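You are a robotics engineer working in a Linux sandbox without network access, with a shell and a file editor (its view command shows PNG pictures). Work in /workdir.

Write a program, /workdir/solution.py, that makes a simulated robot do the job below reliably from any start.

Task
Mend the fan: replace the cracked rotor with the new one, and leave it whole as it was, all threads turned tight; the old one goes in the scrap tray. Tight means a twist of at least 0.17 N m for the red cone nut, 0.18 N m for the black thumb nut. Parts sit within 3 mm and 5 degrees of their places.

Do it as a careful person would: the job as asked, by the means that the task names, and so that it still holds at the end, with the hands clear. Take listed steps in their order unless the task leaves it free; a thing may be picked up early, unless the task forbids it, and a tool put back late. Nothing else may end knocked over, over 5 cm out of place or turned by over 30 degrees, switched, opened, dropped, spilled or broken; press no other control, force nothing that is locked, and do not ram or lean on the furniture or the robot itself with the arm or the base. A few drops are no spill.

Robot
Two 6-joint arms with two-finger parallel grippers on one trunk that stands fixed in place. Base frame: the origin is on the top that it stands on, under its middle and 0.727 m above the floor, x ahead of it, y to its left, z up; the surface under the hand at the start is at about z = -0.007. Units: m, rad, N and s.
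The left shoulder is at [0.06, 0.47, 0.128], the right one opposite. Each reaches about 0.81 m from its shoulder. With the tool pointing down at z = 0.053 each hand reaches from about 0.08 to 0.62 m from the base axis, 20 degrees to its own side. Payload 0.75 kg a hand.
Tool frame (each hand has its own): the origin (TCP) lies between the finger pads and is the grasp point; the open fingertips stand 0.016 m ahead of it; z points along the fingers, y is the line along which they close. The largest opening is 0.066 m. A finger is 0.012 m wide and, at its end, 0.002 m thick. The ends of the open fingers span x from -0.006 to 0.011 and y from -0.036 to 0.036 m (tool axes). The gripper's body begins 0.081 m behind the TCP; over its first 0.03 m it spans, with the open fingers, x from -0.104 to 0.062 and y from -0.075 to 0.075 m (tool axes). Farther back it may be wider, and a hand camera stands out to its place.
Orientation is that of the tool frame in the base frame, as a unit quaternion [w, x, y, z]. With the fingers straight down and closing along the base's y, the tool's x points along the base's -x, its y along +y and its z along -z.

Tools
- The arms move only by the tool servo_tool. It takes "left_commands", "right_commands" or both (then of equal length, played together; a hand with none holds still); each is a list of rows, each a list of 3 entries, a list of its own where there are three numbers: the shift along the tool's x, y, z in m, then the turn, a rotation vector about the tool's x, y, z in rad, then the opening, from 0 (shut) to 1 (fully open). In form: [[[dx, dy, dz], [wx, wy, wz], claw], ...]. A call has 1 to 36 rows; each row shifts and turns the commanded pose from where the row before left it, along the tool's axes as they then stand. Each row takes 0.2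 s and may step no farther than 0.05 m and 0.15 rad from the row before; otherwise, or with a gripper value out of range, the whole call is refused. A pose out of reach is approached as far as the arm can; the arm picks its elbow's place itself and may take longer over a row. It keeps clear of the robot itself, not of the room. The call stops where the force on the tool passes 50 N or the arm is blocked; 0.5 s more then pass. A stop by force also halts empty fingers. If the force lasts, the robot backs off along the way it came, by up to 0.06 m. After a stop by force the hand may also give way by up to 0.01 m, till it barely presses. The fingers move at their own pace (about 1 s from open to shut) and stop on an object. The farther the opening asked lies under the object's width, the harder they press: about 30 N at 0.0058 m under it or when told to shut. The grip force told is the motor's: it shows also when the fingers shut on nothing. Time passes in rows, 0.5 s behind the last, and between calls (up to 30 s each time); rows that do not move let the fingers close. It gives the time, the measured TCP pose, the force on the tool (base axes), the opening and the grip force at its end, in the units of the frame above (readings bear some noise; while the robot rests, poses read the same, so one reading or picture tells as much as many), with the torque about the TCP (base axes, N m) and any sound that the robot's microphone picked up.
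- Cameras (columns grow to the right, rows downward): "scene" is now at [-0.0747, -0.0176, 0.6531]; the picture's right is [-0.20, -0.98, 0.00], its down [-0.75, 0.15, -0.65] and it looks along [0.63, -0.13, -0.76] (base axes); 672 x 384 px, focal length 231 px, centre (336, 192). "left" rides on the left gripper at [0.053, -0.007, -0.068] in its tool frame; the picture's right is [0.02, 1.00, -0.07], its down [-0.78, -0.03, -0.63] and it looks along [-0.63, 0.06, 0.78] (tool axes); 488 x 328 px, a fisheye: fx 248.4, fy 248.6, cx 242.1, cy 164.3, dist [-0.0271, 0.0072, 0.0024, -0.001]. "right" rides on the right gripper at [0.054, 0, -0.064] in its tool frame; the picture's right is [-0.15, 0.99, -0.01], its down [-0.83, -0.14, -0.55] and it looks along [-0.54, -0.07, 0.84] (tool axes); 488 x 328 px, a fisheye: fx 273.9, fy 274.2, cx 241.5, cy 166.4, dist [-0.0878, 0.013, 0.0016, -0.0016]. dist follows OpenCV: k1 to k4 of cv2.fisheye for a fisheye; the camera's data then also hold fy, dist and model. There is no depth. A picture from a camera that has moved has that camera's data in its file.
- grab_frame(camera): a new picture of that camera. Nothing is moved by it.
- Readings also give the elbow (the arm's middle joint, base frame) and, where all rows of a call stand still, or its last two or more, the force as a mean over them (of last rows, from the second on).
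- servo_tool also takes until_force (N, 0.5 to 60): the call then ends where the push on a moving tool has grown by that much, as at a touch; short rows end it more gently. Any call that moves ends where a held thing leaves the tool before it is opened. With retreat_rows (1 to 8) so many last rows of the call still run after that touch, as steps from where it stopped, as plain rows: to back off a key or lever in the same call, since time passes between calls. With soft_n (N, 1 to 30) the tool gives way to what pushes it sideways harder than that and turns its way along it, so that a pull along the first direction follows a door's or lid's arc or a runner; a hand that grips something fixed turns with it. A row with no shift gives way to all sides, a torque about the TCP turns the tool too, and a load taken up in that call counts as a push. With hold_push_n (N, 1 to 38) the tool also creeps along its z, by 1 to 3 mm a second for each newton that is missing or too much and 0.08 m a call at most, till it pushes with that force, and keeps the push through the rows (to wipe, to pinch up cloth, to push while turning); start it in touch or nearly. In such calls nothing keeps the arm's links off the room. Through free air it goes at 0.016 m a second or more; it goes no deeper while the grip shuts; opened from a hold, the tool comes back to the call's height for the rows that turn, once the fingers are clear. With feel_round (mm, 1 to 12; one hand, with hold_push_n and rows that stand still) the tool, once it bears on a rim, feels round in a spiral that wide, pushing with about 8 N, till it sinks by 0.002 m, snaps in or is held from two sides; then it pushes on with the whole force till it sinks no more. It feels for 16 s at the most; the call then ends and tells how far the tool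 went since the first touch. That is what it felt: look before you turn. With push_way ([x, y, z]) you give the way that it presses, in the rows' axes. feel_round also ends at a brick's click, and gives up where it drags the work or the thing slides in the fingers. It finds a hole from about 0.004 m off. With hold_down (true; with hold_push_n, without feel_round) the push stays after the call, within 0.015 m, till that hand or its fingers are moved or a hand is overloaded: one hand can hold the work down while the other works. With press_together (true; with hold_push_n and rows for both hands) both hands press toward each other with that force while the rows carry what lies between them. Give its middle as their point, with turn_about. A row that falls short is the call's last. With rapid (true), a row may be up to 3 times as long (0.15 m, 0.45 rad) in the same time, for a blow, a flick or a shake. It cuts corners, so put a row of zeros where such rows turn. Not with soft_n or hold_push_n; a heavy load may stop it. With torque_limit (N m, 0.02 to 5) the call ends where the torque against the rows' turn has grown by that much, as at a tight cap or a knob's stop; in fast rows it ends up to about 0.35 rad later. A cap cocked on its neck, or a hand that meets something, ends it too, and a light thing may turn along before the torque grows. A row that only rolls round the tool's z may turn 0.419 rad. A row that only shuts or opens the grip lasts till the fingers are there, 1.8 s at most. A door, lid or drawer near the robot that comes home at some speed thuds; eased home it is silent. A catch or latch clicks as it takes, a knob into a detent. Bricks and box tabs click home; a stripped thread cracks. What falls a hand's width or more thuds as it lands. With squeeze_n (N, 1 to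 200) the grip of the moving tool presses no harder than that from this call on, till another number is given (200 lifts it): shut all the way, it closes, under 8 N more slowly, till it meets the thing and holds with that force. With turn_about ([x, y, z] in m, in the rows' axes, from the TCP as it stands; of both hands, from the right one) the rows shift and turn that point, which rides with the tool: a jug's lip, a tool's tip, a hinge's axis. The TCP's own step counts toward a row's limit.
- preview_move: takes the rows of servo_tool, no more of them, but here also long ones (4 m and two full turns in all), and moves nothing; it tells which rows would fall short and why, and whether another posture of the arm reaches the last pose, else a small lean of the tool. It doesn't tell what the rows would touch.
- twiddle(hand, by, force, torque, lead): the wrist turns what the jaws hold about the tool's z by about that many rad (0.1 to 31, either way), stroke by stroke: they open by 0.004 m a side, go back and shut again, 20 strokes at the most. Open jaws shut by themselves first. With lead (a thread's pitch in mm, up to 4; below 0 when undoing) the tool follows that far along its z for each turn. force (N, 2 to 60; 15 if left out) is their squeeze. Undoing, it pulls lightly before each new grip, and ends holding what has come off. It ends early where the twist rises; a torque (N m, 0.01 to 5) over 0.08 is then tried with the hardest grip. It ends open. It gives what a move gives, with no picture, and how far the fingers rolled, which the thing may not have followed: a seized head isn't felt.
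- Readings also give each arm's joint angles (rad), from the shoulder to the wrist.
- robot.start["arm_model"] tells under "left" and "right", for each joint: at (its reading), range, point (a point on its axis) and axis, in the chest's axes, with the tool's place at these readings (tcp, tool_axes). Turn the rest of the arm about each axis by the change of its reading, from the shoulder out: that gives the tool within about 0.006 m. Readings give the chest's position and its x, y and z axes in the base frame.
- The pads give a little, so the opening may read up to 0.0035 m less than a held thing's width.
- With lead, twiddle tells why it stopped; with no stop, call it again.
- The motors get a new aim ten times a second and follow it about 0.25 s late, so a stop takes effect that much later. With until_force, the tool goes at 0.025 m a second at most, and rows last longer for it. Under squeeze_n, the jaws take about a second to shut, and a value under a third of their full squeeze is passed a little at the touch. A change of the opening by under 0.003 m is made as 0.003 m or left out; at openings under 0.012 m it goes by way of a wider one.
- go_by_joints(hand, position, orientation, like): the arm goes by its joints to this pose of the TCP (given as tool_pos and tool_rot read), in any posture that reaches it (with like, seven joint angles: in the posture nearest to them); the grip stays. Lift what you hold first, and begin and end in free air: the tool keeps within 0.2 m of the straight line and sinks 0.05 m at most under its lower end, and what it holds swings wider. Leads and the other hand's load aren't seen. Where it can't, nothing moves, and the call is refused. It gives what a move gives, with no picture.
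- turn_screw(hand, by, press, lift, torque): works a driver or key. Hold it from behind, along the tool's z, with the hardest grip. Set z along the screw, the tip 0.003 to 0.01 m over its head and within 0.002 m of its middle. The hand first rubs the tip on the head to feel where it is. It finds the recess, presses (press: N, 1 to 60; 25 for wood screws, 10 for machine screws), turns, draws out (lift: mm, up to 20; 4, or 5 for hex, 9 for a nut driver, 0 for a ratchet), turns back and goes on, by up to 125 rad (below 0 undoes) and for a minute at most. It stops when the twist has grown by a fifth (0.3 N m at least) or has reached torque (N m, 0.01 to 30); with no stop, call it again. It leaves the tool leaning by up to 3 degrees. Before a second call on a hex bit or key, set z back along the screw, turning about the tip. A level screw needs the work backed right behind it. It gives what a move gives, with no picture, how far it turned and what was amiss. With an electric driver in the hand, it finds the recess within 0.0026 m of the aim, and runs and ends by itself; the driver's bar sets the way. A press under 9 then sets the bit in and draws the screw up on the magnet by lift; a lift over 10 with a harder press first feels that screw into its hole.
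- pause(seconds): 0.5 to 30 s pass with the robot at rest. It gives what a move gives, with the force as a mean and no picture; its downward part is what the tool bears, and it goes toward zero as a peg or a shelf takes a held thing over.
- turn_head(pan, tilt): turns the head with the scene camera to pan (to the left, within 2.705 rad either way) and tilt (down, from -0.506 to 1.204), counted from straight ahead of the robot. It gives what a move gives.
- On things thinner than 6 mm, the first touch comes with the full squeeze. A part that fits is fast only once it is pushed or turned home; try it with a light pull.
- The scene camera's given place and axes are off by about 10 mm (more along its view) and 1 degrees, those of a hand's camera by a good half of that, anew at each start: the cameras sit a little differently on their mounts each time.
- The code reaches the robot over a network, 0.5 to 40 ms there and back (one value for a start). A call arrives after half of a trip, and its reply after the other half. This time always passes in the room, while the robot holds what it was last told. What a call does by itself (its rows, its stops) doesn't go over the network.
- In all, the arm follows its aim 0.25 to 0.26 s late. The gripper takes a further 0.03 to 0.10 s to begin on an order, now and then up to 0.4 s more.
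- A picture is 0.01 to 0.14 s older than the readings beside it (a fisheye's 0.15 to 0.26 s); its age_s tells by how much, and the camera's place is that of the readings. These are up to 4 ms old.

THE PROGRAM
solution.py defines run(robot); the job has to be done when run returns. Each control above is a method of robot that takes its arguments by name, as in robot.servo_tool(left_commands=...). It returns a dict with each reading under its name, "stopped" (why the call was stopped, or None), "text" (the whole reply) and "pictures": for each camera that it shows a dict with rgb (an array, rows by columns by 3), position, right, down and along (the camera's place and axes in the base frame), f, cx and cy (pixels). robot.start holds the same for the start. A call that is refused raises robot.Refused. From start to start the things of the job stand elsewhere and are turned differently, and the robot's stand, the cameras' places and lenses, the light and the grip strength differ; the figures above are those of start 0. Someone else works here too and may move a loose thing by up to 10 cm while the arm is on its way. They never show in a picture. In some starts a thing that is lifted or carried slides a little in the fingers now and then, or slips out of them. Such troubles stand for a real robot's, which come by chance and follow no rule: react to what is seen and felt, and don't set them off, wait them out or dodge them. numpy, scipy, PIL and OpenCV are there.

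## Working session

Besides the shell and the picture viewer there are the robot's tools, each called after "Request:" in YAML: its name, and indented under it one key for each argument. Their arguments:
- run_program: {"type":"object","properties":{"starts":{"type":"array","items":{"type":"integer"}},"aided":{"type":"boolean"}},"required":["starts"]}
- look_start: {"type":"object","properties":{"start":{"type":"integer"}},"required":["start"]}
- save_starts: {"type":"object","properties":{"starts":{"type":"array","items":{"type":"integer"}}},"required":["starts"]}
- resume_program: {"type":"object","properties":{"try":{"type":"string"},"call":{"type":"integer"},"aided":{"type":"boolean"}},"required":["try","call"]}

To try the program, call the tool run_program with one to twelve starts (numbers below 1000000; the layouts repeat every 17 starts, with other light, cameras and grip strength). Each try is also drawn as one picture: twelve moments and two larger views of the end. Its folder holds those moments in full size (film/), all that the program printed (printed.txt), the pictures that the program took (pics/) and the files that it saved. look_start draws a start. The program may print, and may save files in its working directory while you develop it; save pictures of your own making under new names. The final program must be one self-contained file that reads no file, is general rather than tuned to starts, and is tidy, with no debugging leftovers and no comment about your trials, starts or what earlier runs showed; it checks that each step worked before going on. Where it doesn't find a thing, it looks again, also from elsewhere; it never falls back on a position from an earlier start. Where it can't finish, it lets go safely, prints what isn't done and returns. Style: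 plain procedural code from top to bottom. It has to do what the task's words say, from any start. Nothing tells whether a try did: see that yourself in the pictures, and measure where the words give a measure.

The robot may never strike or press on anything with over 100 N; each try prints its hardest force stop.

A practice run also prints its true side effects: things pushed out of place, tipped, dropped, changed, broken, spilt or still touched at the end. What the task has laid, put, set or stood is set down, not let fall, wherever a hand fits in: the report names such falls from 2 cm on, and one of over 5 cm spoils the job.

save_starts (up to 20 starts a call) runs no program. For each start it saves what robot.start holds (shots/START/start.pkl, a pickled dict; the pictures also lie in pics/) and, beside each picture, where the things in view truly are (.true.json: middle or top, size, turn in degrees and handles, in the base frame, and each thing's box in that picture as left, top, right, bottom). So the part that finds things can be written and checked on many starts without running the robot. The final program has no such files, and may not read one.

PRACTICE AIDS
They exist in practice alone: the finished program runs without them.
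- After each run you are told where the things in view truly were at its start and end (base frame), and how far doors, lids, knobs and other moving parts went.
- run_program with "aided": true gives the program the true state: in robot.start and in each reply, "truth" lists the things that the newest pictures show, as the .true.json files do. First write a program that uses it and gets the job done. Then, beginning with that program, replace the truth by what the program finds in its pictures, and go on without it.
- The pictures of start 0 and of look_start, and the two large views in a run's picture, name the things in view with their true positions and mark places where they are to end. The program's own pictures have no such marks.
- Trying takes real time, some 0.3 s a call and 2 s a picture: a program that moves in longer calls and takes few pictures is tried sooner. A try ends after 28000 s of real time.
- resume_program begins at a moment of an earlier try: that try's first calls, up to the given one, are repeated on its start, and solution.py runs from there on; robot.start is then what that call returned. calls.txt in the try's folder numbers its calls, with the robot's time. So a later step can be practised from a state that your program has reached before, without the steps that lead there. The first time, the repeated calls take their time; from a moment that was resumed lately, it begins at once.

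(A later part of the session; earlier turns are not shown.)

View /workdir/pics/a.png

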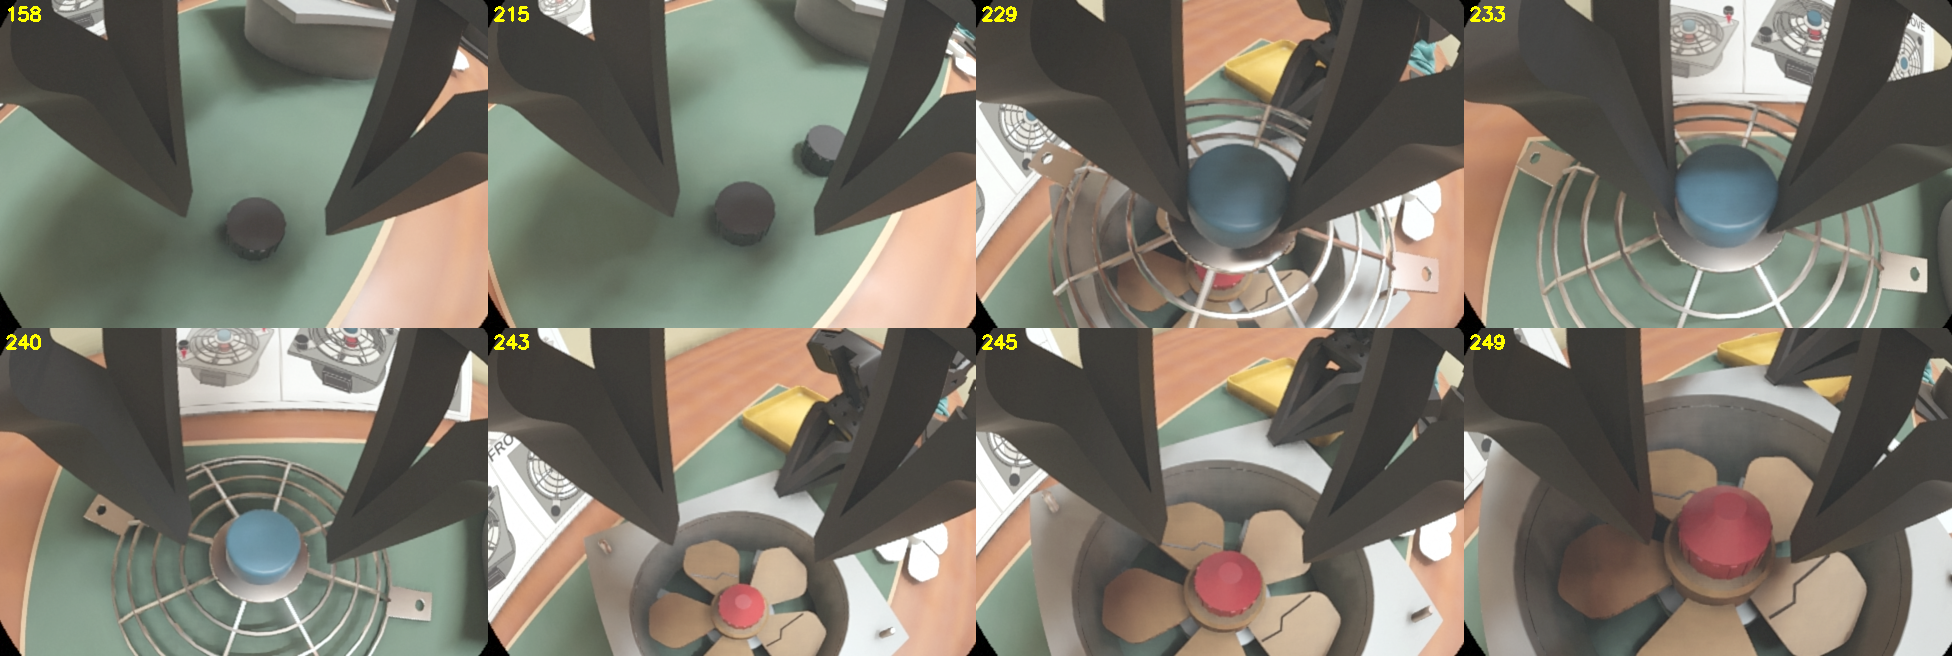

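```bash
cd /workdir; ls; ls dev runs; cat dev/p1_core.py
```

```text
dev
pics
runs
shots
solution.py
start0
survey.py
dev:
an1.py
an2.py
an3.py
an4.py
an5.py
an6.py
an7.py
base0.py
dbg.py
fing.pkl
lib.py
p1_core.py
p2_cal.py
p3.py
show.py
views.pkl
vis0.py
x1.py
x2.py
x3.py
x4.py

runs:
002_start1
003_start1
004_start2
004_start6
005_start0
006_start0
006_start3
006_start5
007_start9
008_start9
"""Replace the cracked rotor of the fan.

The arms' readings are some degrees off, so both arms are first calibrated against the fan's
plate and the board's outline. All places are then kept in that calibrated frame, whose z is
the axis of the fan.
"""
import cv2
import numpy as np
from scipy import ndimage

HANDS = ("left", "right")
SIDE = {"left": 1, "right": -1}
JOINTS = [0, 1, 3, 4, 5, 6]
UP = np.array([0.0, 0.0, 1.0])
DOWN = np.diag([-1.0, 1.0, -1.0])
MAX_WIDTH = 0.066
TIP = 0.016

# Outline of one finger as its hand's camera sees it, from the pad's face (tool axes).
FINGER = np.array([[-31, 8, -66], [-18.1, 4.6, -30], [-1.6, 0, 15.8], [8.2, 0, 15.8],
                   [8.2, 2, 15.8], [17.05, 21.1, -28], [18.5, 24, -35], [25, 26, -42],
                   [35, 30, -50], [29, 60, -66], [-31, 60, -66]]) / 1000

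# The fan's measures at size 1; its size is measured at each start.
PLATE_HALF, PLATE_HEIGHT = 0.095, 0.069
STUD_OUT, STUD_TOP, EAR = 0.075 * 2 ** 0.5, 0.016, 0.004
KNOB_TOP = 0.040

# Layout of the calibration vector. An arm has 6 joint offsets, 3 sags, the shift and turn of
# its foot and those of its camera. The fan has x, y, z, yaw and size; the board has x, y, yaw
# and two half sides; the scene camera has a shift and a turn.
ARM = {"left": slice(0, 21), "right": slice(21, 42)}
FAN, BOARD, HEAD = slice(42, 47), slice(47, 52), slice(52, 58)
ARM_SPREAD = [0.02, 0.01, 0.01, 0.06, 0.04, 0.06] + [0.01] * 3 + [0.003] * 3 + [0.004] * 3 \
    + [0.0004] * 3 + [0.002] * 3
SPREAD = np.array(ARM_SPREAD * 2 + [0.03, 0.03, 0.01, 0.1, 0.06] + [0.03, 0.03, 0.1, 0.03, 0.03]
                  + [0.012] * 3 + [0.02] * 3)

robot = None
state = {}


class Trouble(Exception):
    """A step could not be done."""


# ---------------------------------------------------------------- geometry

def rot(vector):
    return cv2.Rodrigues(np.asarray(vector, float))[0]


def rot_vector(matrix):
    skew = (matrix - matrix.T)[[2, 0, 1], [1, 2, 0]] / 2
    if np.trace(matrix) > 2.9999:
        return skew
    return cv2.Rodrigues(matrix)[0].ravel()


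def spin(angle):
    return rot(UP * angle)


def heading(angle):
    return np.array([np.cos(angle), np.sin(angle), 0.0])


def bearing(vector):
    return np.arctan2(vector[1], vector[0])


def wrap(angle, period=2 * np.pi):
    return (angle + period / 2) % period - period / 2


def length(vector):
    return np.linalg.norm(vector, axis=-1)


def attitude(yaw, lean=0.0):
    """Fingers down, the camera looking toward yaw, the fingertips leaning that way."""
    return spin(yaw) @ rot([0, -lean, 0]) @ DOWN


def squared_up(axes):
    u, _, v = np.linalg.svd(np.array(axes, float).T)
    return u @ v


# ---------------------------------------------------------------- the arms' kinematics

def read_pose(hand, q):
    """The tool's pose as the robot would read it at these joint angles, and its Jacobian."""
    model = state["model"][hand]
    turn, shift, axes, points = np.eye(3), state["chest"], [], []
    for angle, j in zip(q, JOINTS):
        axis = np.array(model["axis"][j])
        axis, point = axis / length(axis), np.array(model["point"][j])
        axes.append(turn @ axis)
        points.append(turn @ point + shift)
        step = rot(axis * (angle - model["at"][j]))
        shift = shift + turn @ (point - step @ point)
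        turn = turn @ step
    place = turn @ model["tcp"] + shift
    jacobian = np.hstack([np.cross(axes, place - np.array(points)), axes]).T
    return place, turn @ squared_up(model["tool_axes"]), jacobian


def shoulder(hand):
    return state["chest"] + state["model"][hand]["point"][1]


def true_pose(hand, q, cal=None):
    """Where the tool really is at these joint readings."""
    arm = (state["cal"] if cal is None else cal)[ARM[hand]]
    real = q + arm[:6]
    real[[1, 2, 4]] -= arm[6:9] * read_pose(hand, q)[2][2, [1, 2, 4]]
    place, turn, jacobian = read_pose(hand, real)
    foot, tilt = shoulder(hand), rot(arm[12:15])
    return tilt @ (place - foot) + foot + arm[9:12], tilt @ turn, jacobian


def joints(hand):
    return np.array(state["reading"][hand + "_joint angles"])[JOINTS]


def tool(hand):
    """The tool's real pose now."""
    q = joints(hand)
    place, turn, _ = true_pose(hand, q)
    return place + state["reading"][hand + "_tool_pos"] - read_pose(hand, q)[0], turn


def solve_joints(hand, place, turn, pose=true_pose, q=None):
    """Joint readings that give this pose, or None."""
    if q is None:
        out = bearing(place - shoulder(hand))
        roll = wrap(bearing(-turn[:, 0]) - out)
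        q = np.array([-SIDE[hand] * out, 0.3, 1.2, 0.0, 1.6, SIDE[hand] * roll])
    for _ in range(30):
        at, axes, jacobian = pose(hand, q)
        miss = np.r_[place - at, rot_vector(turn @ axes.T)]
        if np.abs(miss).max() < 2e-5:
            return q
        step = np.linalg.solve(jacobian.T @ jacobian + 1e-6 * np.eye(6), jacobian.T @ miss)
        q = q + step * min(1.0, 0.3 / np.abs(step).max())
    return None


def reaches(hand, place, turn, elbow=0.55):
    """Whether the arm takes this pose with its elbow still bent and its joints off their stops."""
    q = solve_joints(hand, place, turn)
    limits = np.array(state["model"][hand]["range"])[JOINTS]
    return q is not None and q[2] > elbow and np.all((q > limits[:, 0] + 0.06) & (q < limits[:, 1] - 0.06))


def within_reach(hand, place, turn):
    """The place, drawn toward the shoulder as far as the arm needs it."""
    inward = -heading(bearing(place - shoulder(hand)))
    for back in np.arange(0.0, 0.4, 0.01):
        if reaches(hand, place + inward * back, turn):
            return place + inward * back
    raise Trouble("a pose is out of the %s arm's reach" % hand)


def outward(hand, place):
    return bearing(place - shoulder(hand))


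# ---------------------------------------------------------------- moving

def servo(hand, rows, **options):
    """Play rows of (shift, turn) at the hand's present opening."""
    rows = [[[float(v) for v in shift], [float(v) for v in turn], state["claw"][hand]]
            for shift, turn in rows]
    for first in range(0, len(rows), 36):
        state["reading"] = robot.servo_tool(**{hand + "_commands": rows[first:first + 36]}, **options)
        if state["reading"]["stopped"]:
            break
    return state["reading"]


def still(count):
    return [(np.zeros(3), np.zeros(3))] * count


def rows_through(hand, poses):
    """Rows that lead from the present reading through these real poses."""
    q = joints(hand)
    at, axes = np.array(state["reading"][hand + "_tool_pos"]), read_pose(hand, q)[1]
    rows = []
    for place, turn in poses:
        q = solve_joints(hand, place, turn, q=q)
        if q is None:
            raise Trouble("a move is out of the %s arm's reach" % hand)
        goal, goal_axes, _ = read_pose(hand, q)
        rows.append((axes.T @ (goal - at), rot_vector(axes.T @ goal_axes)))
        at, axes = goal, goal_axes
    return rows


def move(hand, place, turn, step=0.025, rest=0, **options):
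    """Go straight to a pose; the wrist rolls the way round that its joint allows."""
    at, axes = tool(hand)
    yaws = [outward(hand, p) + wrap(bearing(-r[:, 0]) - outward(hand, p)) for p, r in ((at, axes), (place, turn))]
    swing = yaws[1] - yaws[0]
    tilt = rot_vector(axes.T @ spin(-swing) @ turn)
    count = int(max(length(place - at) / step, (abs(swing) + length(tilt)) / 0.135)) + 1
    poses = [(at + (place - at) * t, spin(swing * t) @ axes @ rot(tilt * t))
             for t in np.arange(1, count + 1) / count]
    return servo(hand, rows_through(hand, poses) + still(rest), **options)


def settle(hand, place, turn, within=0.0007, height=0.002, tries=7):
    """Work off the lag of the soft joints till the tool stands at the pose."""
    for _ in range(tries):
        at, axes = tool(hand)
        miss = place - at
        if abs(miss[2]) < height:
            miss[2] *= 0.3
            if length(miss[:2]) < within:
                break
        move(hand, at + miss, rot(0.5 * rot_vector(turn @ axes.T)) @ axes, step=0.01)


def lower(hand, place, turn, **tolerances):
    """Come down on a place from above."""
    for above in (0.012, 0.005):
        if tool(hand)[0][2] > place[2] + above + 0.004:
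            move(hand, place + UP * above, turn, step=0.008)
    move(hand, place + UP * 0.001, turn, step=0.005)
    settle(hand, place, turn, **tolerances)


def width(hand):
    return state["reading"][hand + "_gripper_width"]


def set_jaws(hand, opening, **options):
    state["claw"][hand] = float(np.clip(opening / MAX_WIDTH, 0.0, 1.0))
    servo(hand, still(1), **options)
    return width(hand)


# ---------------------------------------------------------------- cameras

def project(view, points):
    """Pixels of points given in the camera's axes."""
    off = np.hypot(points[..., 0], points[..., 1]) + 1e-12
    if "dist" in view:
        angle = np.arctan2(off, points[..., 2])
        gain = angle * np.polyval(np.r_[view["dist"][::-1], 1.0], angle ** 2) / off
    else:
        gain = 1 / np.maximum(points[..., 2], 1e-3)
    return np.stack([view["cx"] + view["f"] * gain * points[..., 0],
                     view["cy"] + view.get("fy", view["f"]) * gain * points[..., 1]], -1)


def sample(image, pixels):
    pixels = pixels.astype(np.float32)
    return cv2.remap(image, pixels[..., 0], pixels[..., 1], cv2.INTER_LINEAR)


def given_pose(picture):
    return np.array(picture["position"]), squared_up([picture[k] for k in ("right", "down", "along")])


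def shifted(pose, change):
    return pose[0] + change[:3], rot(change[3:]) @ pose[1]


def camera(view, cal=None):
    """The real place and axes of the camera that took a view."""
    cal, name = state["cal"] if cal is None else cal, view["name"]
    if name == "scene":
        return shifted(given_pose(view), cal[HEAD])
    place, turn, _ = true_pose(name, view["joints"], cal)
    seat, axes = shifted(state["mount"][name], cal[ARM[name]][15:])
    return place + turn @ seat, turn @ axes


def pixels_of(view, points):
    place, axes = camera(view)
    return project(view, (points - place) @ axes)


def take_view(name, mask_fingers=True):
    """A new picture, with the pixels that neither the lens's rim nor the fingers cover."""
    view = dict(robot.grab_frame(camera=name)["pictures"][name], name=name)
    view["image"] = view["rgb"].astype(np.float32)
    clear = np.zeros(view["rgb"].shape[:2], np.uint8)
    clear[1:-1, 1:-1] = 1
    if name != "scene":
        place, axes = given_pose(view)
        seat, seat_axes = state["given_mount"][name]
        turn = axes @ seat_axes.T
        q = solve_joints(name, place - turn @ seat, turn, read_pose, joints(name))
        view["joints"], view["width"] = joints(name) if q is None else q, width(name)
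        rows, columns = np.indices(clear.shape)
        clear[np.hypot(columns - view["cx"], rows - view["cy"]) > 0.54 * clear.shape[1]] = 0
        seat, seat_axes = state["mount"][name]
        finger = np.vstack([np.linspace(a, b, 8) for a, b in zip(FINGER, np.roll(FINGER, -1, 0))])
        for side in (1, -1) if mask_fingers else ():
            points = (finger + [0, view["width"] / 2, 0]) * [1, side, 1]
            cv2.fillPoly(clear, [project(view, (points - seat) @ seat_axes).round().astype(np.int32)], 0)
    view["clear"] = cv2.erode(clear, np.ones((7, 7), np.uint8)).astype(np.float32)
    return view


# ---------------------------------------------------------------- fitting outlines to pictures
# An outline is an array with a row for each point: its place, the way the edge runs there, how
# the colour rises across the edge to its right (zeros: any change), and whether it is in sight.

ANY = (0.0, 0.0, 0.0)


def edge_points(points, ways, colour=ANY, seen=True):
    count = len(points)
    return np.column_stack([points, np.broadcast_to(ways, (count, 3)),
                            np.broadcast_to(colour, (count, 3)), np.broadcast_to(seen, count)])


def line(a, b, count, colour=ANY, seen=True, inset=0.04):
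    a, b = np.asarray(a, float), np.asarray(b, float)
    points = a + (b - a) * np.linspace(inset, 1 - inset, count)[:, None]
    return edge_points(points, (b - a) / length(b - a), colour, seen)


def circle(radius, z, count, colour=ANY):
    angle = np.arange(count) * 2 * np.pi / count
    return edge_points(np.column_stack([radius * np.cos(angle), radius * np.sin(angle), np.full(count, z)]),
                       np.column_stack([-np.sin(angle), np.cos(angle), np.zeros(count)]), colour)


def placed(outline, place, turn):
    return np.column_stack([outline[:, :3] @ turn.T + place, outline[:, 3:6] @ turn.T, outline[:, 6:]])


def seen_from(outline, pose):
    return placed(outline, -pose[0] @ pose[1], pose[1].T)


def trace(view, outline):
    """Pixels of an outline in the camera's axes, their normals, and which of them are in sight."""
    pixels = project(view, outline[:, :3])
    way = project(view, outline[:, :3] + 1e-4 * outline[:, 3:6]) - pixels
    way /= length(way)[:, None] + 1e-12
    seen = (outline[:, 9] > 0) & (outline[:, 2] > 0.01) & (sample(view["clear"], pixels[None])[0] > 0.99)
    return pixels, way[:, ::-1] * [-1, 1], seen


def seek_edges(view, outline, radius):
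    """For each point of the outline, the strongest fitting edge within so many pixels."""
    pixels, normal, seen = trace(view, outline)
    steps = np.arange(-radius - 3, radius + 3.1, 0.25)
    across = pixels[:, None] + normal[:, None] * steps[:, None]
    along = normal[:, None, ::-1] * [1, -1]
    profile = sum(sample(view["image"], across + along * k) for k in (-1.5, -0.5, 0.5, 1.5)) / 4
    slope = ndimage.gaussian_filter1d(profile, 3, axis=1, order=1) * 4
    colour = outline[:, None, 6:9]
    strength = np.where(colour.any(2), (slope * colour).sum(2), length(slope))
    strength *= (np.abs(steps) <= radius) * (sample(view["clear"], across) > 0.5)
    best = (strength * (1 - 0.4 * (steps / radius) ** 2 * (radius > 3))).argmax(1)
    found = seen & (strength.max(1) > 2.0) & (np.abs(steps[best]) < radius)
    return pixels + normal * steps[best, None], normal, found, seen


def fit_outline(views, outline_of, start, covariance, radii, prior=None):
    """Fit the numbers that outline_of(view, numbers) depends on to the views' edges.

    Returns them, their covariance, and for each view a mark for each point: 1 where it lies on
    an edge, 0 where it doesn't, nan where it is out of sight.
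    """
    count = len(start)
    slack = np.tile([0.0002] * 3 + [0.0008] * 3, len(views))
    values = np.r_[start, np.zeros(len(slack))]
    prior = np.r_[start if prior is None else prior, np.zeros(len(slack))]
    known = np.diag(np.r_[np.zeros(count), slack ** -2])
    known[:count, :count] = np.linalg.inv(covariance)

    def outline_at(view, numbers):
        return placed(outline_of(view, numbers[:count]), numbers[-6:-3], rot(numbers[-3:]))

    for radius in radii:
        terms, step = [], np.zeros(len(values))
        for i, view in enumerate(views):
            index = np.r_[0:count, count + 6 * i:count + 6 * i + 6]
            edges, normal, found, seen = seek_edges(view, outline_at(view, values[index]), radius)
            misses = np.array([((project(view, outline_at(view, values[index] + nudge)[:, :3]) - edges)
                                * normal).sum(1) for nudge in 1e-6 * np.eye(count + 7, count + 6)])
            terms.append((index, misses[-1], (misses[:-1] - misses[-1]).T * 1e6, found, seen))
        for _ in range(6):
            information, pull = known.copy(), known @ (prior - values)
            for index, miss, slope, found, _ in terms:
                weight = found / ((0.3 * radius) ** 2 + 2 * (miss + slope @ step[index]) ** 2)
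                information[np.ix_(index, index)] += (slope.T * weight) @ slope
                pull[index] -= (slope.T * weight) @ miss
            step = np.linalg.solve(information, pull)
        values = values + step
    marks = [np.where(seen, found & (np.abs(miss + slope @ step[index]) < 0.9), np.nan)
             for index, miss, slope, found, seen in terms]
    return values[:count], np.linalg.inv(information)[:count, :count], marks


def share(marks, least=8):
    """The share of the points in sight that lie on edges."""
    return np.nansum(marks) / max(np.isfinite(marks).sum(), least)
```

```bash
cd /workdir/dev; cat p2_cal.py; echo ------; cat p3.py; echo ------; cat dbg.py
```

```text
# ---------------------------------------------------------------- calibration

PLATE_POINTS = 160


def finger_outline(view, change):
    brighter = (0.58, 0.58, 0.58)
    lines = []
    for side in (1, -1):
        corners = (FINGER + [0, view["width"] / 2, 0]) * [1, side, 1]
        for first, count, inset in ((1, 20, 0.05), (2, 10, 0.2), (4, 20, 0.08)):
            a, b = corners[[first, first + 1]][::-side]
            lines.append(line(a, b, count, brighter, inset=inset))
    return seen_from(np.vstack(lines), shifted(state["given_mount"][view["name"]], change))


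def fit_mount(views):
    """How the camera's seat differs from its data, from the fingers' outline."""
    covariance = np.diag(np.array([0.006] * 3 + [0.007] * 3) ** 2)
    rough = [dict(view, image=60 * np.log(np.clip(view["image"], 35, 110))) for view in views]
    best = (0.0, None)
    for start in np.vstack([np.zeros(6), 0.007 * np.eye(6)[:3], -0.007 * np.eye(6)[:3]]):
        change = fit_outline(rough, finger_outline, start, covariance, (30, 20, 12, 6), np.zeros(6))[0]
        change, _, marks = fit_outline(views, finger_outline, change, covariance, (4, 2, 2), np.zeros(6))
        best = max(best, (share(np.hstack(marks)), change), key=lambda fit: fit[0])
        if best[0] > 0.9:
            break
    return best


def calibrate_mount(hand):
    for yaw in (0.0, 0.5, -0.5):
        views = []
        move(hand, rest_place(hand) - 0.05 * UP, attitude(yaw))
        for opening in (0.02, MAX_WIDTH):
            set_jaws(hand, opening)
            servo(hand, still(2))
            views.append(take_view(hand, mask_fingers=False))
        quality, change = fit_mount(views)
        DBG("mount", hand, quality, change * 1e3)
        if quality > 0.8:
            state["mount"][hand] = shifted(state["given_mount"][hand], change)
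            return
    raise Trouble("the %s camera doesn't show its fingers clearly" % hand)


def fan_centre():
    """The middle of the plate's top face."""
    return state["cal"][FAN][:3].copy()


def fan_yaw():
    return state["cal"][FAN][3]


def size():
    return state["cal"][FAN][4]


def board_height():
    return fan_centre()[2] - PLATE_HEIGHT * size()


def stud(number):
    return fan_centre() + heading(fan_yaw() + np.pi / 4 + number * np.pi) * STUD_OUT * size()


def behind_fan(eye, points, fan):
    """Which of these low points the fan's plate or duct hides from the eye."""
    hidden = np.zeros(points.shape[:-1], bool)
    for depth, half, norm in ((0.0, 0.101, np.inf), (0.035, 0.09, 2), (0.065, 0.09, 2)):
        part = (fan[2] - depth * fan[4] - eye[2]) / (points[..., 2] - eye[2])
        crossing = (eye + (points - eye) * part[..., None] - fan[:3]) @ spin(fan[3])
        hidden |= (np.linalg.norm(crossing[..., :2], norm, -1) < half * fan[4]) & (part > 0) & (part < 1)
    return hidden


def bench_outline(view, cal):
    """The edges of the fan's plate, then those of the board's green face."""
    pose, fan, board = camera(view, cal), cal[FAN], cal[BOARD]
    square = np.array([[1.0, -1, 0], [1, 1, 0], [-1, 1, 0], [-1, -1, 0], [1, -1, 0]])
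    plate = square * PLATE_HALF * fan[4] @ spin(fan[3]).T + fan[:3]
    green = square * [board[3], board[4], 0] @ spin(board[2]).T + [*board[:2], fan[2] - PLATE_HEIGHT * fan[4]]
    lines = [line(a, b, PLATE_POINTS // 4, seen=(pose[0] - a) @ (a + b - 2 * fan[:3]) < 0)
             for a, b in zip(plate, plate[1:])]
    rim = np.vstack([line(a, b, count, (1.0, -0.5, 0.0)) for a, b, count in zip(green, green[1:], (70, 30, 70, 30))])
    rim[:, 9] = ~behind_fan(pose[0], rim[:, :3], fan)
    return seen_from(np.vstack(lines + [rim]), pose)


def blue_blob(view, near, within):
    """The middle of the guard's blue knob in a view, or None."""
    image = cv2.GaussianBlur(view["image"], (0, 0), 1.0) + 10
    blueness = np.minimum(np.log(image[..., 2] / image[..., 0]), 3 * np.log(image[..., 2] / image[..., 1]))
    rows, columns = np.indices(blueness.shape)
    blueness *= (np.hypot(columns - near[0], rows - near[1]) < within) * view["clear"]
    smooth = cv2.GaussianBlur(blueness, (0, 0), 2.0)
    peak = np.unravel_index(smooth.argmax(), smooth.shape)
    labels = ndimage.label(blueness > 0.65 * smooth[peak])[0]
    if smooth[peak] < 0.2 or not labels[peak]:
        return None
    return np.array(ndimage.center_of_mass(labels == labels[peak])[::-1])


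def knob_pixel(view, cal):
    place, axes = camera(view, cal)
    return project(view, (cal[FAN][:3] + UP * (KNOB_TOP - 0.006) * cal[FAN][4] - place) @ axes)


def fit_knob(views, cal, covariance):
    """A first calibration that brings the knob to where the views show it."""
    sights = [(view, blue_blob(view, knob_pixel(view, cal), 90)) for view in views]
    sights = [(view, blob) for view, blob in sights if blob is not None]
    known, start = np.linalg.inv(covariance), cal
    for scale in (30, 15, 8, 4, 3) if sights else ():
        misses = np.array([np.hstack([knob_pixel(view, cal + nudge) - blob for view, blob in sights])
                           for nudge in 1e-6 * np.eye(len(cal) + 1, len(cal))])
        miss, slope = misses[-1], (misses[:-1] - misses[-1]).T * 1e6
        weight = 1 / (4 + 4 * (miss / scale) ** 2)
        cal = cal + np.linalg.solve(known + (slope.T * weight) @ slope,
                                    known @ (start - cal) - (slope.T * weight) @ miss)
    return cal


def calibrate_arm(hand):
    """Look at the fan from several sides and fit the arm's errors to what is seen."""
    views = []
    for looks in (((0.0, 0.15, 0.0), (0.9, 0.10, 0.0), (0.3, 0.09, 0.25), (-0.9, 0.14, 0.0), (-1.6, 0.10, 0.0)),
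                  ((-0.4, 0.16, 0.1), (0.5, 0.15, 0.0), (1.4, 0.12, 0.0))):
        for swing, height, lean in looks:
            over = within_reach(hand, fan_centre() + UP * height, attitude(outward(hand, fan_centre())))
            swing *= SIDE[hand] * np.interp(length((over - fan_centre())[:2]), (0.03, 0.12), (1.0, 0.35))
            yaw = outward(hand, fan_centre()) + swing
            turn = attitude(yaw, lean)
            place = fan_centre() + UP * height - heading(yaw) * (0.015 + lean * height)
            move(hand, within_reach(hand, place, turn), turn, rest=3)
            views.append(take_view(hand))
        cal = fit_knob(views, state["cal"], state["covariance"])
        cal, covariance, marks = fit_outline(views, bench_outline, cal, state["covariance"],
                                             (16, 12, 8, 5, 3, 2, 2), state["cal"])
        DBG("arm", hand, [(round(share(m[:PLATE_POINTS]), 2), round(share(m[PLATE_POINTS:]), 2)) for m in marks], np.degrees(cal[ARM[hand]][:6]), cal[FAN], np.sqrt(np.diag(covariance))[FAN])
        if share(np.hstack([mark[:PLATE_POINTS] for mark in marks])) > 0.65:
            state["cal"], state["covariance"] = cal, covariance
            return
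    raise Trouble("the %s camera doesn't find the fan's outline" % hand)


def rest_place(hand):
    return np.array([0.27, 0.36 * SIDE[hand], 0.24])


def park(hand):
    move(hand, rest_place(hand), attitude(-0.5 * SIDE[hand]), step=0.04)


def begin(the_robot):
    global robot
    robot = the_robot
    start = robot.start
    state.clear()
    state.update(reading=start, model=start["arm_model"], chest=np.array(start["chest position"]),
                 cal=np.zeros(len(SPREAD)), covariance=np.diag(SPREAD ** 2),
                 claw={hand: 1.0 for hand in HANDS}, given_mount={})
    for hand in HANDS:
        place, turn, _ = read_pose(hand, np.array(start["arm_model"][hand]["at"])[JOINTS])
        eye, axes = given_pose(start["pictures"][hand])
        state["given_mount"][hand] = turn.T @ (eye - place), turn.T @ axes
    state["mount"] = dict(state["given_mount"])


------
def track_fan(hand, shift=0.002, swing=0.02):
    """Measure anew where the fan stands and where the hand is. Returns the view, or None."""
    view, drift = take_view(hand), np.zeros(len(SPREAD))
    drift[FAN] = shift, shift, 0.0, swing, 0.0
    drift[ARM[hand]][9:12] = 0.0005
    covariance = state["covariance"] + np.diag(drift ** 2)
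    radii = (20, 12, 8, 5, 3, 2) if shift > 0.003 else (8, 5, 3, 2)
    cal, covariance, marks = fit_outline([view], bench_outline, state["cal"], covariance, radii)
    DBG("track", hand, share(marks[0][:PLATE_POINTS]), np.nansum(marks[0][:PLATE_POINTS]), share(marks[0][PLATE_POINTS:]), MM(cal[FAN] - state["cal"][FAN]), MM(true_pose(hand, view["joints"], cal)[0] - true_pose(hand, view["joints"])[0]))
    if share(marks[0][:PLATE_POINTS], 20) < 0.5:
        return None
    state["cal"], state["covariance"] = cal, covariance
    return view


def roll(hand, angle, advance=0.0, step=0.4, **options):
    count = int(abs(angle) / step) + 1
    return servo(hand, [(UP * advance / count, UP * angle / count)] * count, **options)


def hold_fan():
    hand = "right"
    corner = min((fan_yaw() - np.pi / 4, fan_yaw() + 3 * np.pi / 4), key=np.sin)
    spot = fan_centre() + heading(corner) * 0.1 * size()
    turn = attitude(outward(hand, spot), 0.9) @ spin(np.pi / 2)
    place = spot - turn[:, 2] * TIP
    state["claw"][hand] = 0.0
    move(hand, place + UP * 0.09 - heading(outward(hand, spot)) * 0.04, turn)
    move(hand, place + UP * 0.03, turn)
    lower(hand, place + UP * 0.003, turn, within=0.002)
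    DBG("hold", MM(tool(hand)[0] - place), wrench(hand), joints(hand))
    r = servo(hand, still(10), hold_push_n=6, hold_down=True, push_way=list(turn.T @ -UP))
    DBG("held", MM(tool(hand)[0] - place), wrench(hand), extra(r))


def push_up(hand):
    return state["reading"][hand + "_wrist_force"][2]


def nudge(hand, shift, step=0.008, **options):
    count = int(length(shift) / step) + 1
    axes = read_pose(hand, joints(hand))[1]
    return servo(hand, [(axes.T @ shift / count, np.zeros(3))] * count, **options)


def touch_down(hand, force=4.0):
    for _ in range(8):
        nudge(hand, -UP * 0.004)
        DBG("touch", MM(tool(hand)[0]), wrench(hand))
        if push_up(hand) > force:
            break


------
# ---- development only
import pickle, os, time, traceback
np.set_printoptions(precision=4, suppress=True, linewidth=220, legacy='1.25')
LOG = []; CK = {}; VIEWS = []
def DBG(*a): print('[%d %.0fs]' % (len(LOG) + BASE[0], state["reading"].get("time_s", 0)), *[round(float(x), 4) if isinstance(x, (float, np.floating)) else x for x in a], file=OUT, flush=True)
OUT = open('dbg.txt', 'w')
BASE = [0]
class Spy:
    def __init__(s, r): s._r = r; s.start = r.start; s.Refused = r.Refused
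    def __getattr__(s, n):
        f = getattr(s._r, n)
        def g(**k):
            r = f(**k); LOG.append((n, k, {a: b for a, b in r.items() if a != 'pictures'}))
            if r.get('truth') and n == 'grab_frame': state['truth'] = r['truth']
            return r
        return g
def extra(r):
    skip = ('time_s', 'left_', 'right_', 'chest', 'head pan', 'left joints', 'right joints')
    return ' | '.join(l for l in r['text'].split('\n') if not l.startswith(skip))
def CHECK(name):
    CK[len(LOG) + BASE[0]] = pickle.dumps(state); DBG('CHECK', name)
_take = take_view
def take_view(name, *a, **k):
    v = _take(name, *a, **k)
    v['n'] = len(LOG) + BASE[0]
    VIEWS.append((dict({a: b for a, b in v.items() if a not in ('image', 'clear')}, clear=v['clear'].astype(np.uint8), truth=LOG[-1][2].get('truth')), pickle.dumps({a: b for a, b in state.items() if a != 'reading'}), {a: b for a, b in state['reading'].items() if a != 'pictures'}))
    return v
def TRUTH(name, near=None):
    c = [t for t in state.get('truth') or robot.start['truth'] if t['name'] == name and 'centre' in t]
    if near is not None: c.sort(key=lambda t: length(np.array(t['centre']) - near))
    return c[0] if c else None
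def TT(name, near=None):
    t = TRUTH(name, near); return t and (t['centre'], t['yaw'], t['tilt'])
def RESUME(r, run, call):
    global robot
    robot = r; state.update(pickle.loads(pickle.load(open('/workdir/runs/%s/ck.pkl' % run, 'rb'))[call])); state['reading'] = r.start; BASE[0] = call
def wrench(hand):
    r = state['reading']; return 'F%s T%.2f' % (r[hand + '_wrist_force'], tool(hand)[1][:, 2] @ r[hand + '_ft_torque'])
_run = run
def run(r):
    t0 = time.time()
    try: _run(Spy(r))
    except Exception: print(traceback.format_exc())
    DBG('real', round(time.time() - t0), 'cpu', round(time.process_time()))
    pickle.dump(LOG, open('log.pkl', 'wb')); pickle.dump(CK, open('ck.pkl', 'wb')); pickle.dump(VIEWS, open('views.pkl', 'wb'))
def MM(v): return np.round(np.array(v) * 1e3, 1)
```

```bash
cd /workdir/dev; cat x3.py; echo ------; cat x4.py; echo ------; cat lib.py; echo -----; cat show.py; echo ----; cat vis0.py
```

```text
def run(r):
    begin(r)
    f=TRUTH('exhaust fan frame');b=TRUTH('fan repair board')
    state['cal'][FAN]=[f['centre'][0]+.01,f['centre'][1]-.01,0.073,np.radians(f['yaw']+1),1]
    state['cal'][BOARD]=[b['centre'][0]+.01,b['centre'][1]-.01,np.radians(b['yaw']+90),b['size'][1]/2-.006,b['size'][0]/2-.006]
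    for h in HANDS: calibrate_mount(h)
    calibrate_arm('right');park('right');calibrate_arm('left')
    h='left'
    goal=np.array([0.31,0.02,fan_centre()[2]]);swing=wrap(np.radians(25-45)-fan_yaw(),np.pi)
    up=UP*(KNOB_TOP*size()+0.003);R=attitude(outward(h,goal)-swing/2)
    set_jaws(h,0.05);move(h,fan_centre()+up+UP*0.045,R,rest=2);track_fan(h)
    lower(h,fan_centre()+up,R,within=0.0012);DBG('knob',MM(tool(h)[0]-fan_centre()-up),set_jaws(h,0))
    a,A=tool(h)
    move(h,goal+up,spin(swing)@R,step=0.01);DBG(MM(tool(h)[0]-goal-up),wrench(h));settle(h,goal+up,spin(swing)@R,within=0.003)
    b,B=tool(h);state['cal'][FAN]+=np.r_[(b-a)[:2],0,rot_vector(B@A.T)[2],0]
    set_jaws(h,0.05);move(h,goal+up+UP*0.06,spin(swing)@R,rest=2);track_fan(h,0.005,0.1);DBG(TT('exhaust fan frame'),state['cal'][FAN])
    CHECK('moved')
    hold_fan()
    n=min((0,1),key=lambda i:stud(i)[0])
    up=UP*(EAR*size()+0.004+TIP);R=attitude(outward(h,stud(n)))
    set_jaws(h,0.04);move(h,stud(n)+up+UP*0.04,R,rest=2);track_fan(h);DBG(TT('exhaust fan frame'));take_view('scene')
    p=stud(n)+up
    lower(h,p,R);take_view(h);DBG(MM(tool(h)[0]-p),TT('black thumb nut',p))
    CHECK('at nut')
    r=roll(h,2.5);DBG(MM(tool(h)[0]-p),extra(r))
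    for i in range(10):
        w=set_jaws(h,0);DBG('shut',w,MM(tool(h)[0]-p),wrench(h))
        if i==0:
            for j in range(4): roll(h,-0.1);DBG(joints(h)[5],wrench(h))
        r=roll(h,-4.6 if i==0 else -5,-0.0012);take_view(h);DBG('turned',MM(tool(h)[0]-p),wrench(h),extra(r),TT('black thumb nut',p),TT('exhaust fan frame'))
        r=servo(h,[(-UP*0.007,UP*0)]*2);DBG('pull',MM(tool(h)[0]-p),wrench(h),extra(r));take_view(h);DBG(TT('black thumb nut',p),TT('exhaust fan frame'))
        if TT('black thumb nut',p)[0][2]>fan_centre()[2]+0.024*size(): break
        servo(h,[(UP*0.007,UP*0)]*2)
        set_jaws(h,0.036);r=roll(h,5);DBG('back',MM(tool(h)[0]-p),wrench(h),extra(r))
    move(h,tool(h)[0]+UP*0.03,tool(h)[1],rest=2);take_view(h);DBG(TT('black thumb nut',p))
    CHECK('nut off')
------
def put(h,xy,z,name,R=None):
    p=np.r_[xy,board_height()+z];R=attitude(outward(h,p)) if R is None else R
    a=tool(h)[0];move(h,np.r_[a[:2],0.165],tool(h)[1]);move(h,np.r_[xy,0.165],R);move(h,p+UP*0.03,R,rest=2);take_view(h);move(h,p,R,step=0.006);touch_down(h)
    nudge(h,UP*0.006);DBG('unl',MM(tool(h)[0]-p),wrench(h));set_jaws(h,0.045);DBG('open',MM(tool(h)[0]-p));move(h,p+UP*0.04,R,rest=2);take_view(h);DBG(p,TT(name,p))
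    move(h,np.r_[xy,0.165],R)
def run(r):
    RESUME(r,'007_start9',147);h='left';k=size()
    put(h,[0.22,0.22],0.02,'black thumb nut')
    n=max((0,1),key=lambda i:stud(i)[0])
    up=UP*(EAR*size()+0.004+TIP);R=attitude(outward(h,stud(n)))
    set_jaws(h,0.04);move(h,stud(n)+up+UP*0.07,R);move(h,stud(n)+up+UP*0.04,R,rest=2);track_fan(h);DBG(TT('exhaust fan frame'))
    p=stud(n)+up;R=spin(-2.85)@R;move(h,p+UP*0.035,R)
    lower(h,p,R);DBG(MM(tool(h)[0]-p))
    for i in range(10):
        w=set_jaws(h,0);r=roll(h,-5.7,-0.0009);DBG('turned',w,MM(tool(h)[0]-p),wrench(h),extra(r))
        if i>=7:
            r=nudge(h,UP*0.014);DBG('pull',MM(tool(h)[0]-p),wrench(h),extra(r))
            if push_up(h)>-6: break
            nudge(h,-UP*0.014)
        set_jaws(h,0.036);r=roll(h,5.7)
    put(h,[0.22,0.28],0.02,'black thumb nut')
    CHECK('nuts off')
    up=UP*(KNOB_TOP*size()+0.003);R=attitude(outward(h,fan_centre()))
    move(h,fan_centre()+up+UP*0.05,R,rest=2);track_fan(h);DBG(TT('exhaust fan frame'),TT('wire guard'))
    lower(h,fan_centre()+up,R);DBG('knob',MM(tool(h)[0]-fan_centre()-up),set_jaws(h,0))
    for i in range(4): move(h,fan_centre()+up+UP*0.01*(i+1),R,step=0.005);DBG(MM(tool(h)[0]-fan_centre()-up),wrench(h))
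    servo(h,still(2));track_fan(h);DBG(TT('exhaust fan frame'),TT('wire guard'))
    CHECK('guard up')
    put(h,[0.35,0.27],up[2],'wire guard',spin(0.9)@R)
    up=UP*(-0.013*k+0.005+TIP);R=attitude(outward(h,fan_centre()))
    move(h,np.r_[fan_centre()[:2],0.165],R,rest=2);track_fan(h);move(h,fan_centre()+up+UP*0.04,R,rest=2);track_fan(h)
    p=fan_centre()+up;lower(h,p,R);take_view(h);DBG(MM(tool(h)[0]-p),set_jaws(h,0),TT('red cone nut'),TT('cracked rotor'),TT('exhaust fan frame'))
    CHECK('at red')
    for a in(-.1,-.1,-.1,-.1,.4,.1,.1,.1,.1,.1):
        roll(h,a);take_view(h);DBG(a,joints(h)[5],wrench(h),extra(state['reading']),TT('red cone nut'),TT('cracked rotor'),TT('exhaust fan frame'))
------
import pickle,sys,os,glob
src=''.join(open(f).read() for f in os.environ.get('PARTS','p1_core.py p2_cal.py').split())
exec(src)
from vis0 import dots,tile
np.set_printoptions(precision=1,suppress=True,linewidth=200,legacy='1.25')
def DBG(*a): print(*a)
def MM(v): return np.round(np.array(v)*1e3,1)
def load_views(run): return pickle.load(open(f'../runs/{run}/views.pkl','rb'))
def use(entry):
    v,st,rd=entry;state.update(pickle.loads(st));state['reading']=rd
    return dict(v,image=v['rgb'].astype(np.float32),clear=v['clear'].astype(np.float32))
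def pick_view(V,n): return use(min(V,key=lambda x:abs(x[0]['n']-n)))
-----
import sys,pickle,cv2,numpy as np
from vis0 import tile
V=pickle.load(open(f'../runs/{sys.argv[1]}/views.pkl','rb'))
print([(v['n'],v['name'][0]) for v,_,_ in V]) if len(sys.argv)<3 else 0
ims=[]
for n in sys.argv[2:]:
    v=min(V,key=lambda x:abs(x[0]['n']-int(n)))[0];im=v['rgb'][...,::-1]
    im=im[20:348,92:580] if v['name']=='scene' else im[::-1,::-1]
    im=(255*(im/255.)**0.75).astype(np.uint8).copy();cv2.putText(im,str(v['n']),(5,20),0,.6,(0,255,255),2);ims.append(im)
if ims: cv2.imwrite('../pics/a.png',tile(ims,min(len(ims),3 if len(ims) in(3,5,6,9) else 4)))
----
from base0 import *
def proj(pic,Pc):
    Pc=np.asarray(Pc,float);r=np.hypot(Pc[...,0],Pc[...,1])+1e-12
    if 'dist' in pic:
        t=np.arctan2(r,Pc[...,2]);k=pic['dist'];t2=t*t
        s=t*(1+t2*(k[0]+t2*(k[1]+t2*(k[2]+t2*k[3]))))/r
    else: s=1/Pc[...,2]
    return np.stack([pic['cx']+pic['f']*s*Pc[...,0],pic['cy']+pic.get('fy',pic['f'])*s*Pc[...,1]],-1)
def campose(pic):
    U,_,V=np.linalg.svd(np.array([pic['right'],pic['down'],pic['along']]).T);return np.array(pic['position']),U@V
def dots(im,uv,col,z=1,r=1):
    for u in uv:
        if np.all(np.abs(u)<3000): cv2.circle(im,(int((u[0]+.5)*z*16-8),int((u[1]+.5)*z*16-8)),int(r*16),col,-1,cv2.LINE_AA,4)
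def tile(ims,n):
    ims=list(ims)
    while len(ims)%n: ims.append(ims[0]*0)
    return np.vstack([np.hstack(ims[i:i+n]) for i in range(0,len(ims),n)])
from scipy.optimize import least_squares
from scipy import ndimage as ndi
def rays(pic,uv):
    uv=np.asarray(uv,float);x=(uv[...,0]-pic['cx'])/pic['f'];y=(uv[...,1]-pic['cy'])/pic.get('fy',pic['f'])
    d=np.hypot(x,y)+1e-12
    if 'dist' in pic:
        k=pic['dist'];t=d.copy()
        for i in range(12): t2=t*t;t=d/(1+t2*(k[0]+t2*(k[1]+t2*(k[2]+t2*k[3]))))
    else: t=np.arctan(d)
    return np.stack([np.sin(t)*x/d,np.sin(t)*y/d,np.cos(t)],-1)
def samp(im,uv):
    uv=uv.astype(np.float32);return cv2.remap(im,uv[...,0],uv[...,1],cv2.INTER_LINEAR,borderMode=cv2.BORDER_REPLICATE)
def pics_of(run):
    L=pickle.load(open(f'../runs/{run}/log.pkl','rb'));out=[];last=L[0]
    for r in L[1:]:
        if 'left_tool_pos' in r: last=r
        for c,p in r.get('pictures',{}).items(): out.append((c,p,last))
    return L[0],out
```

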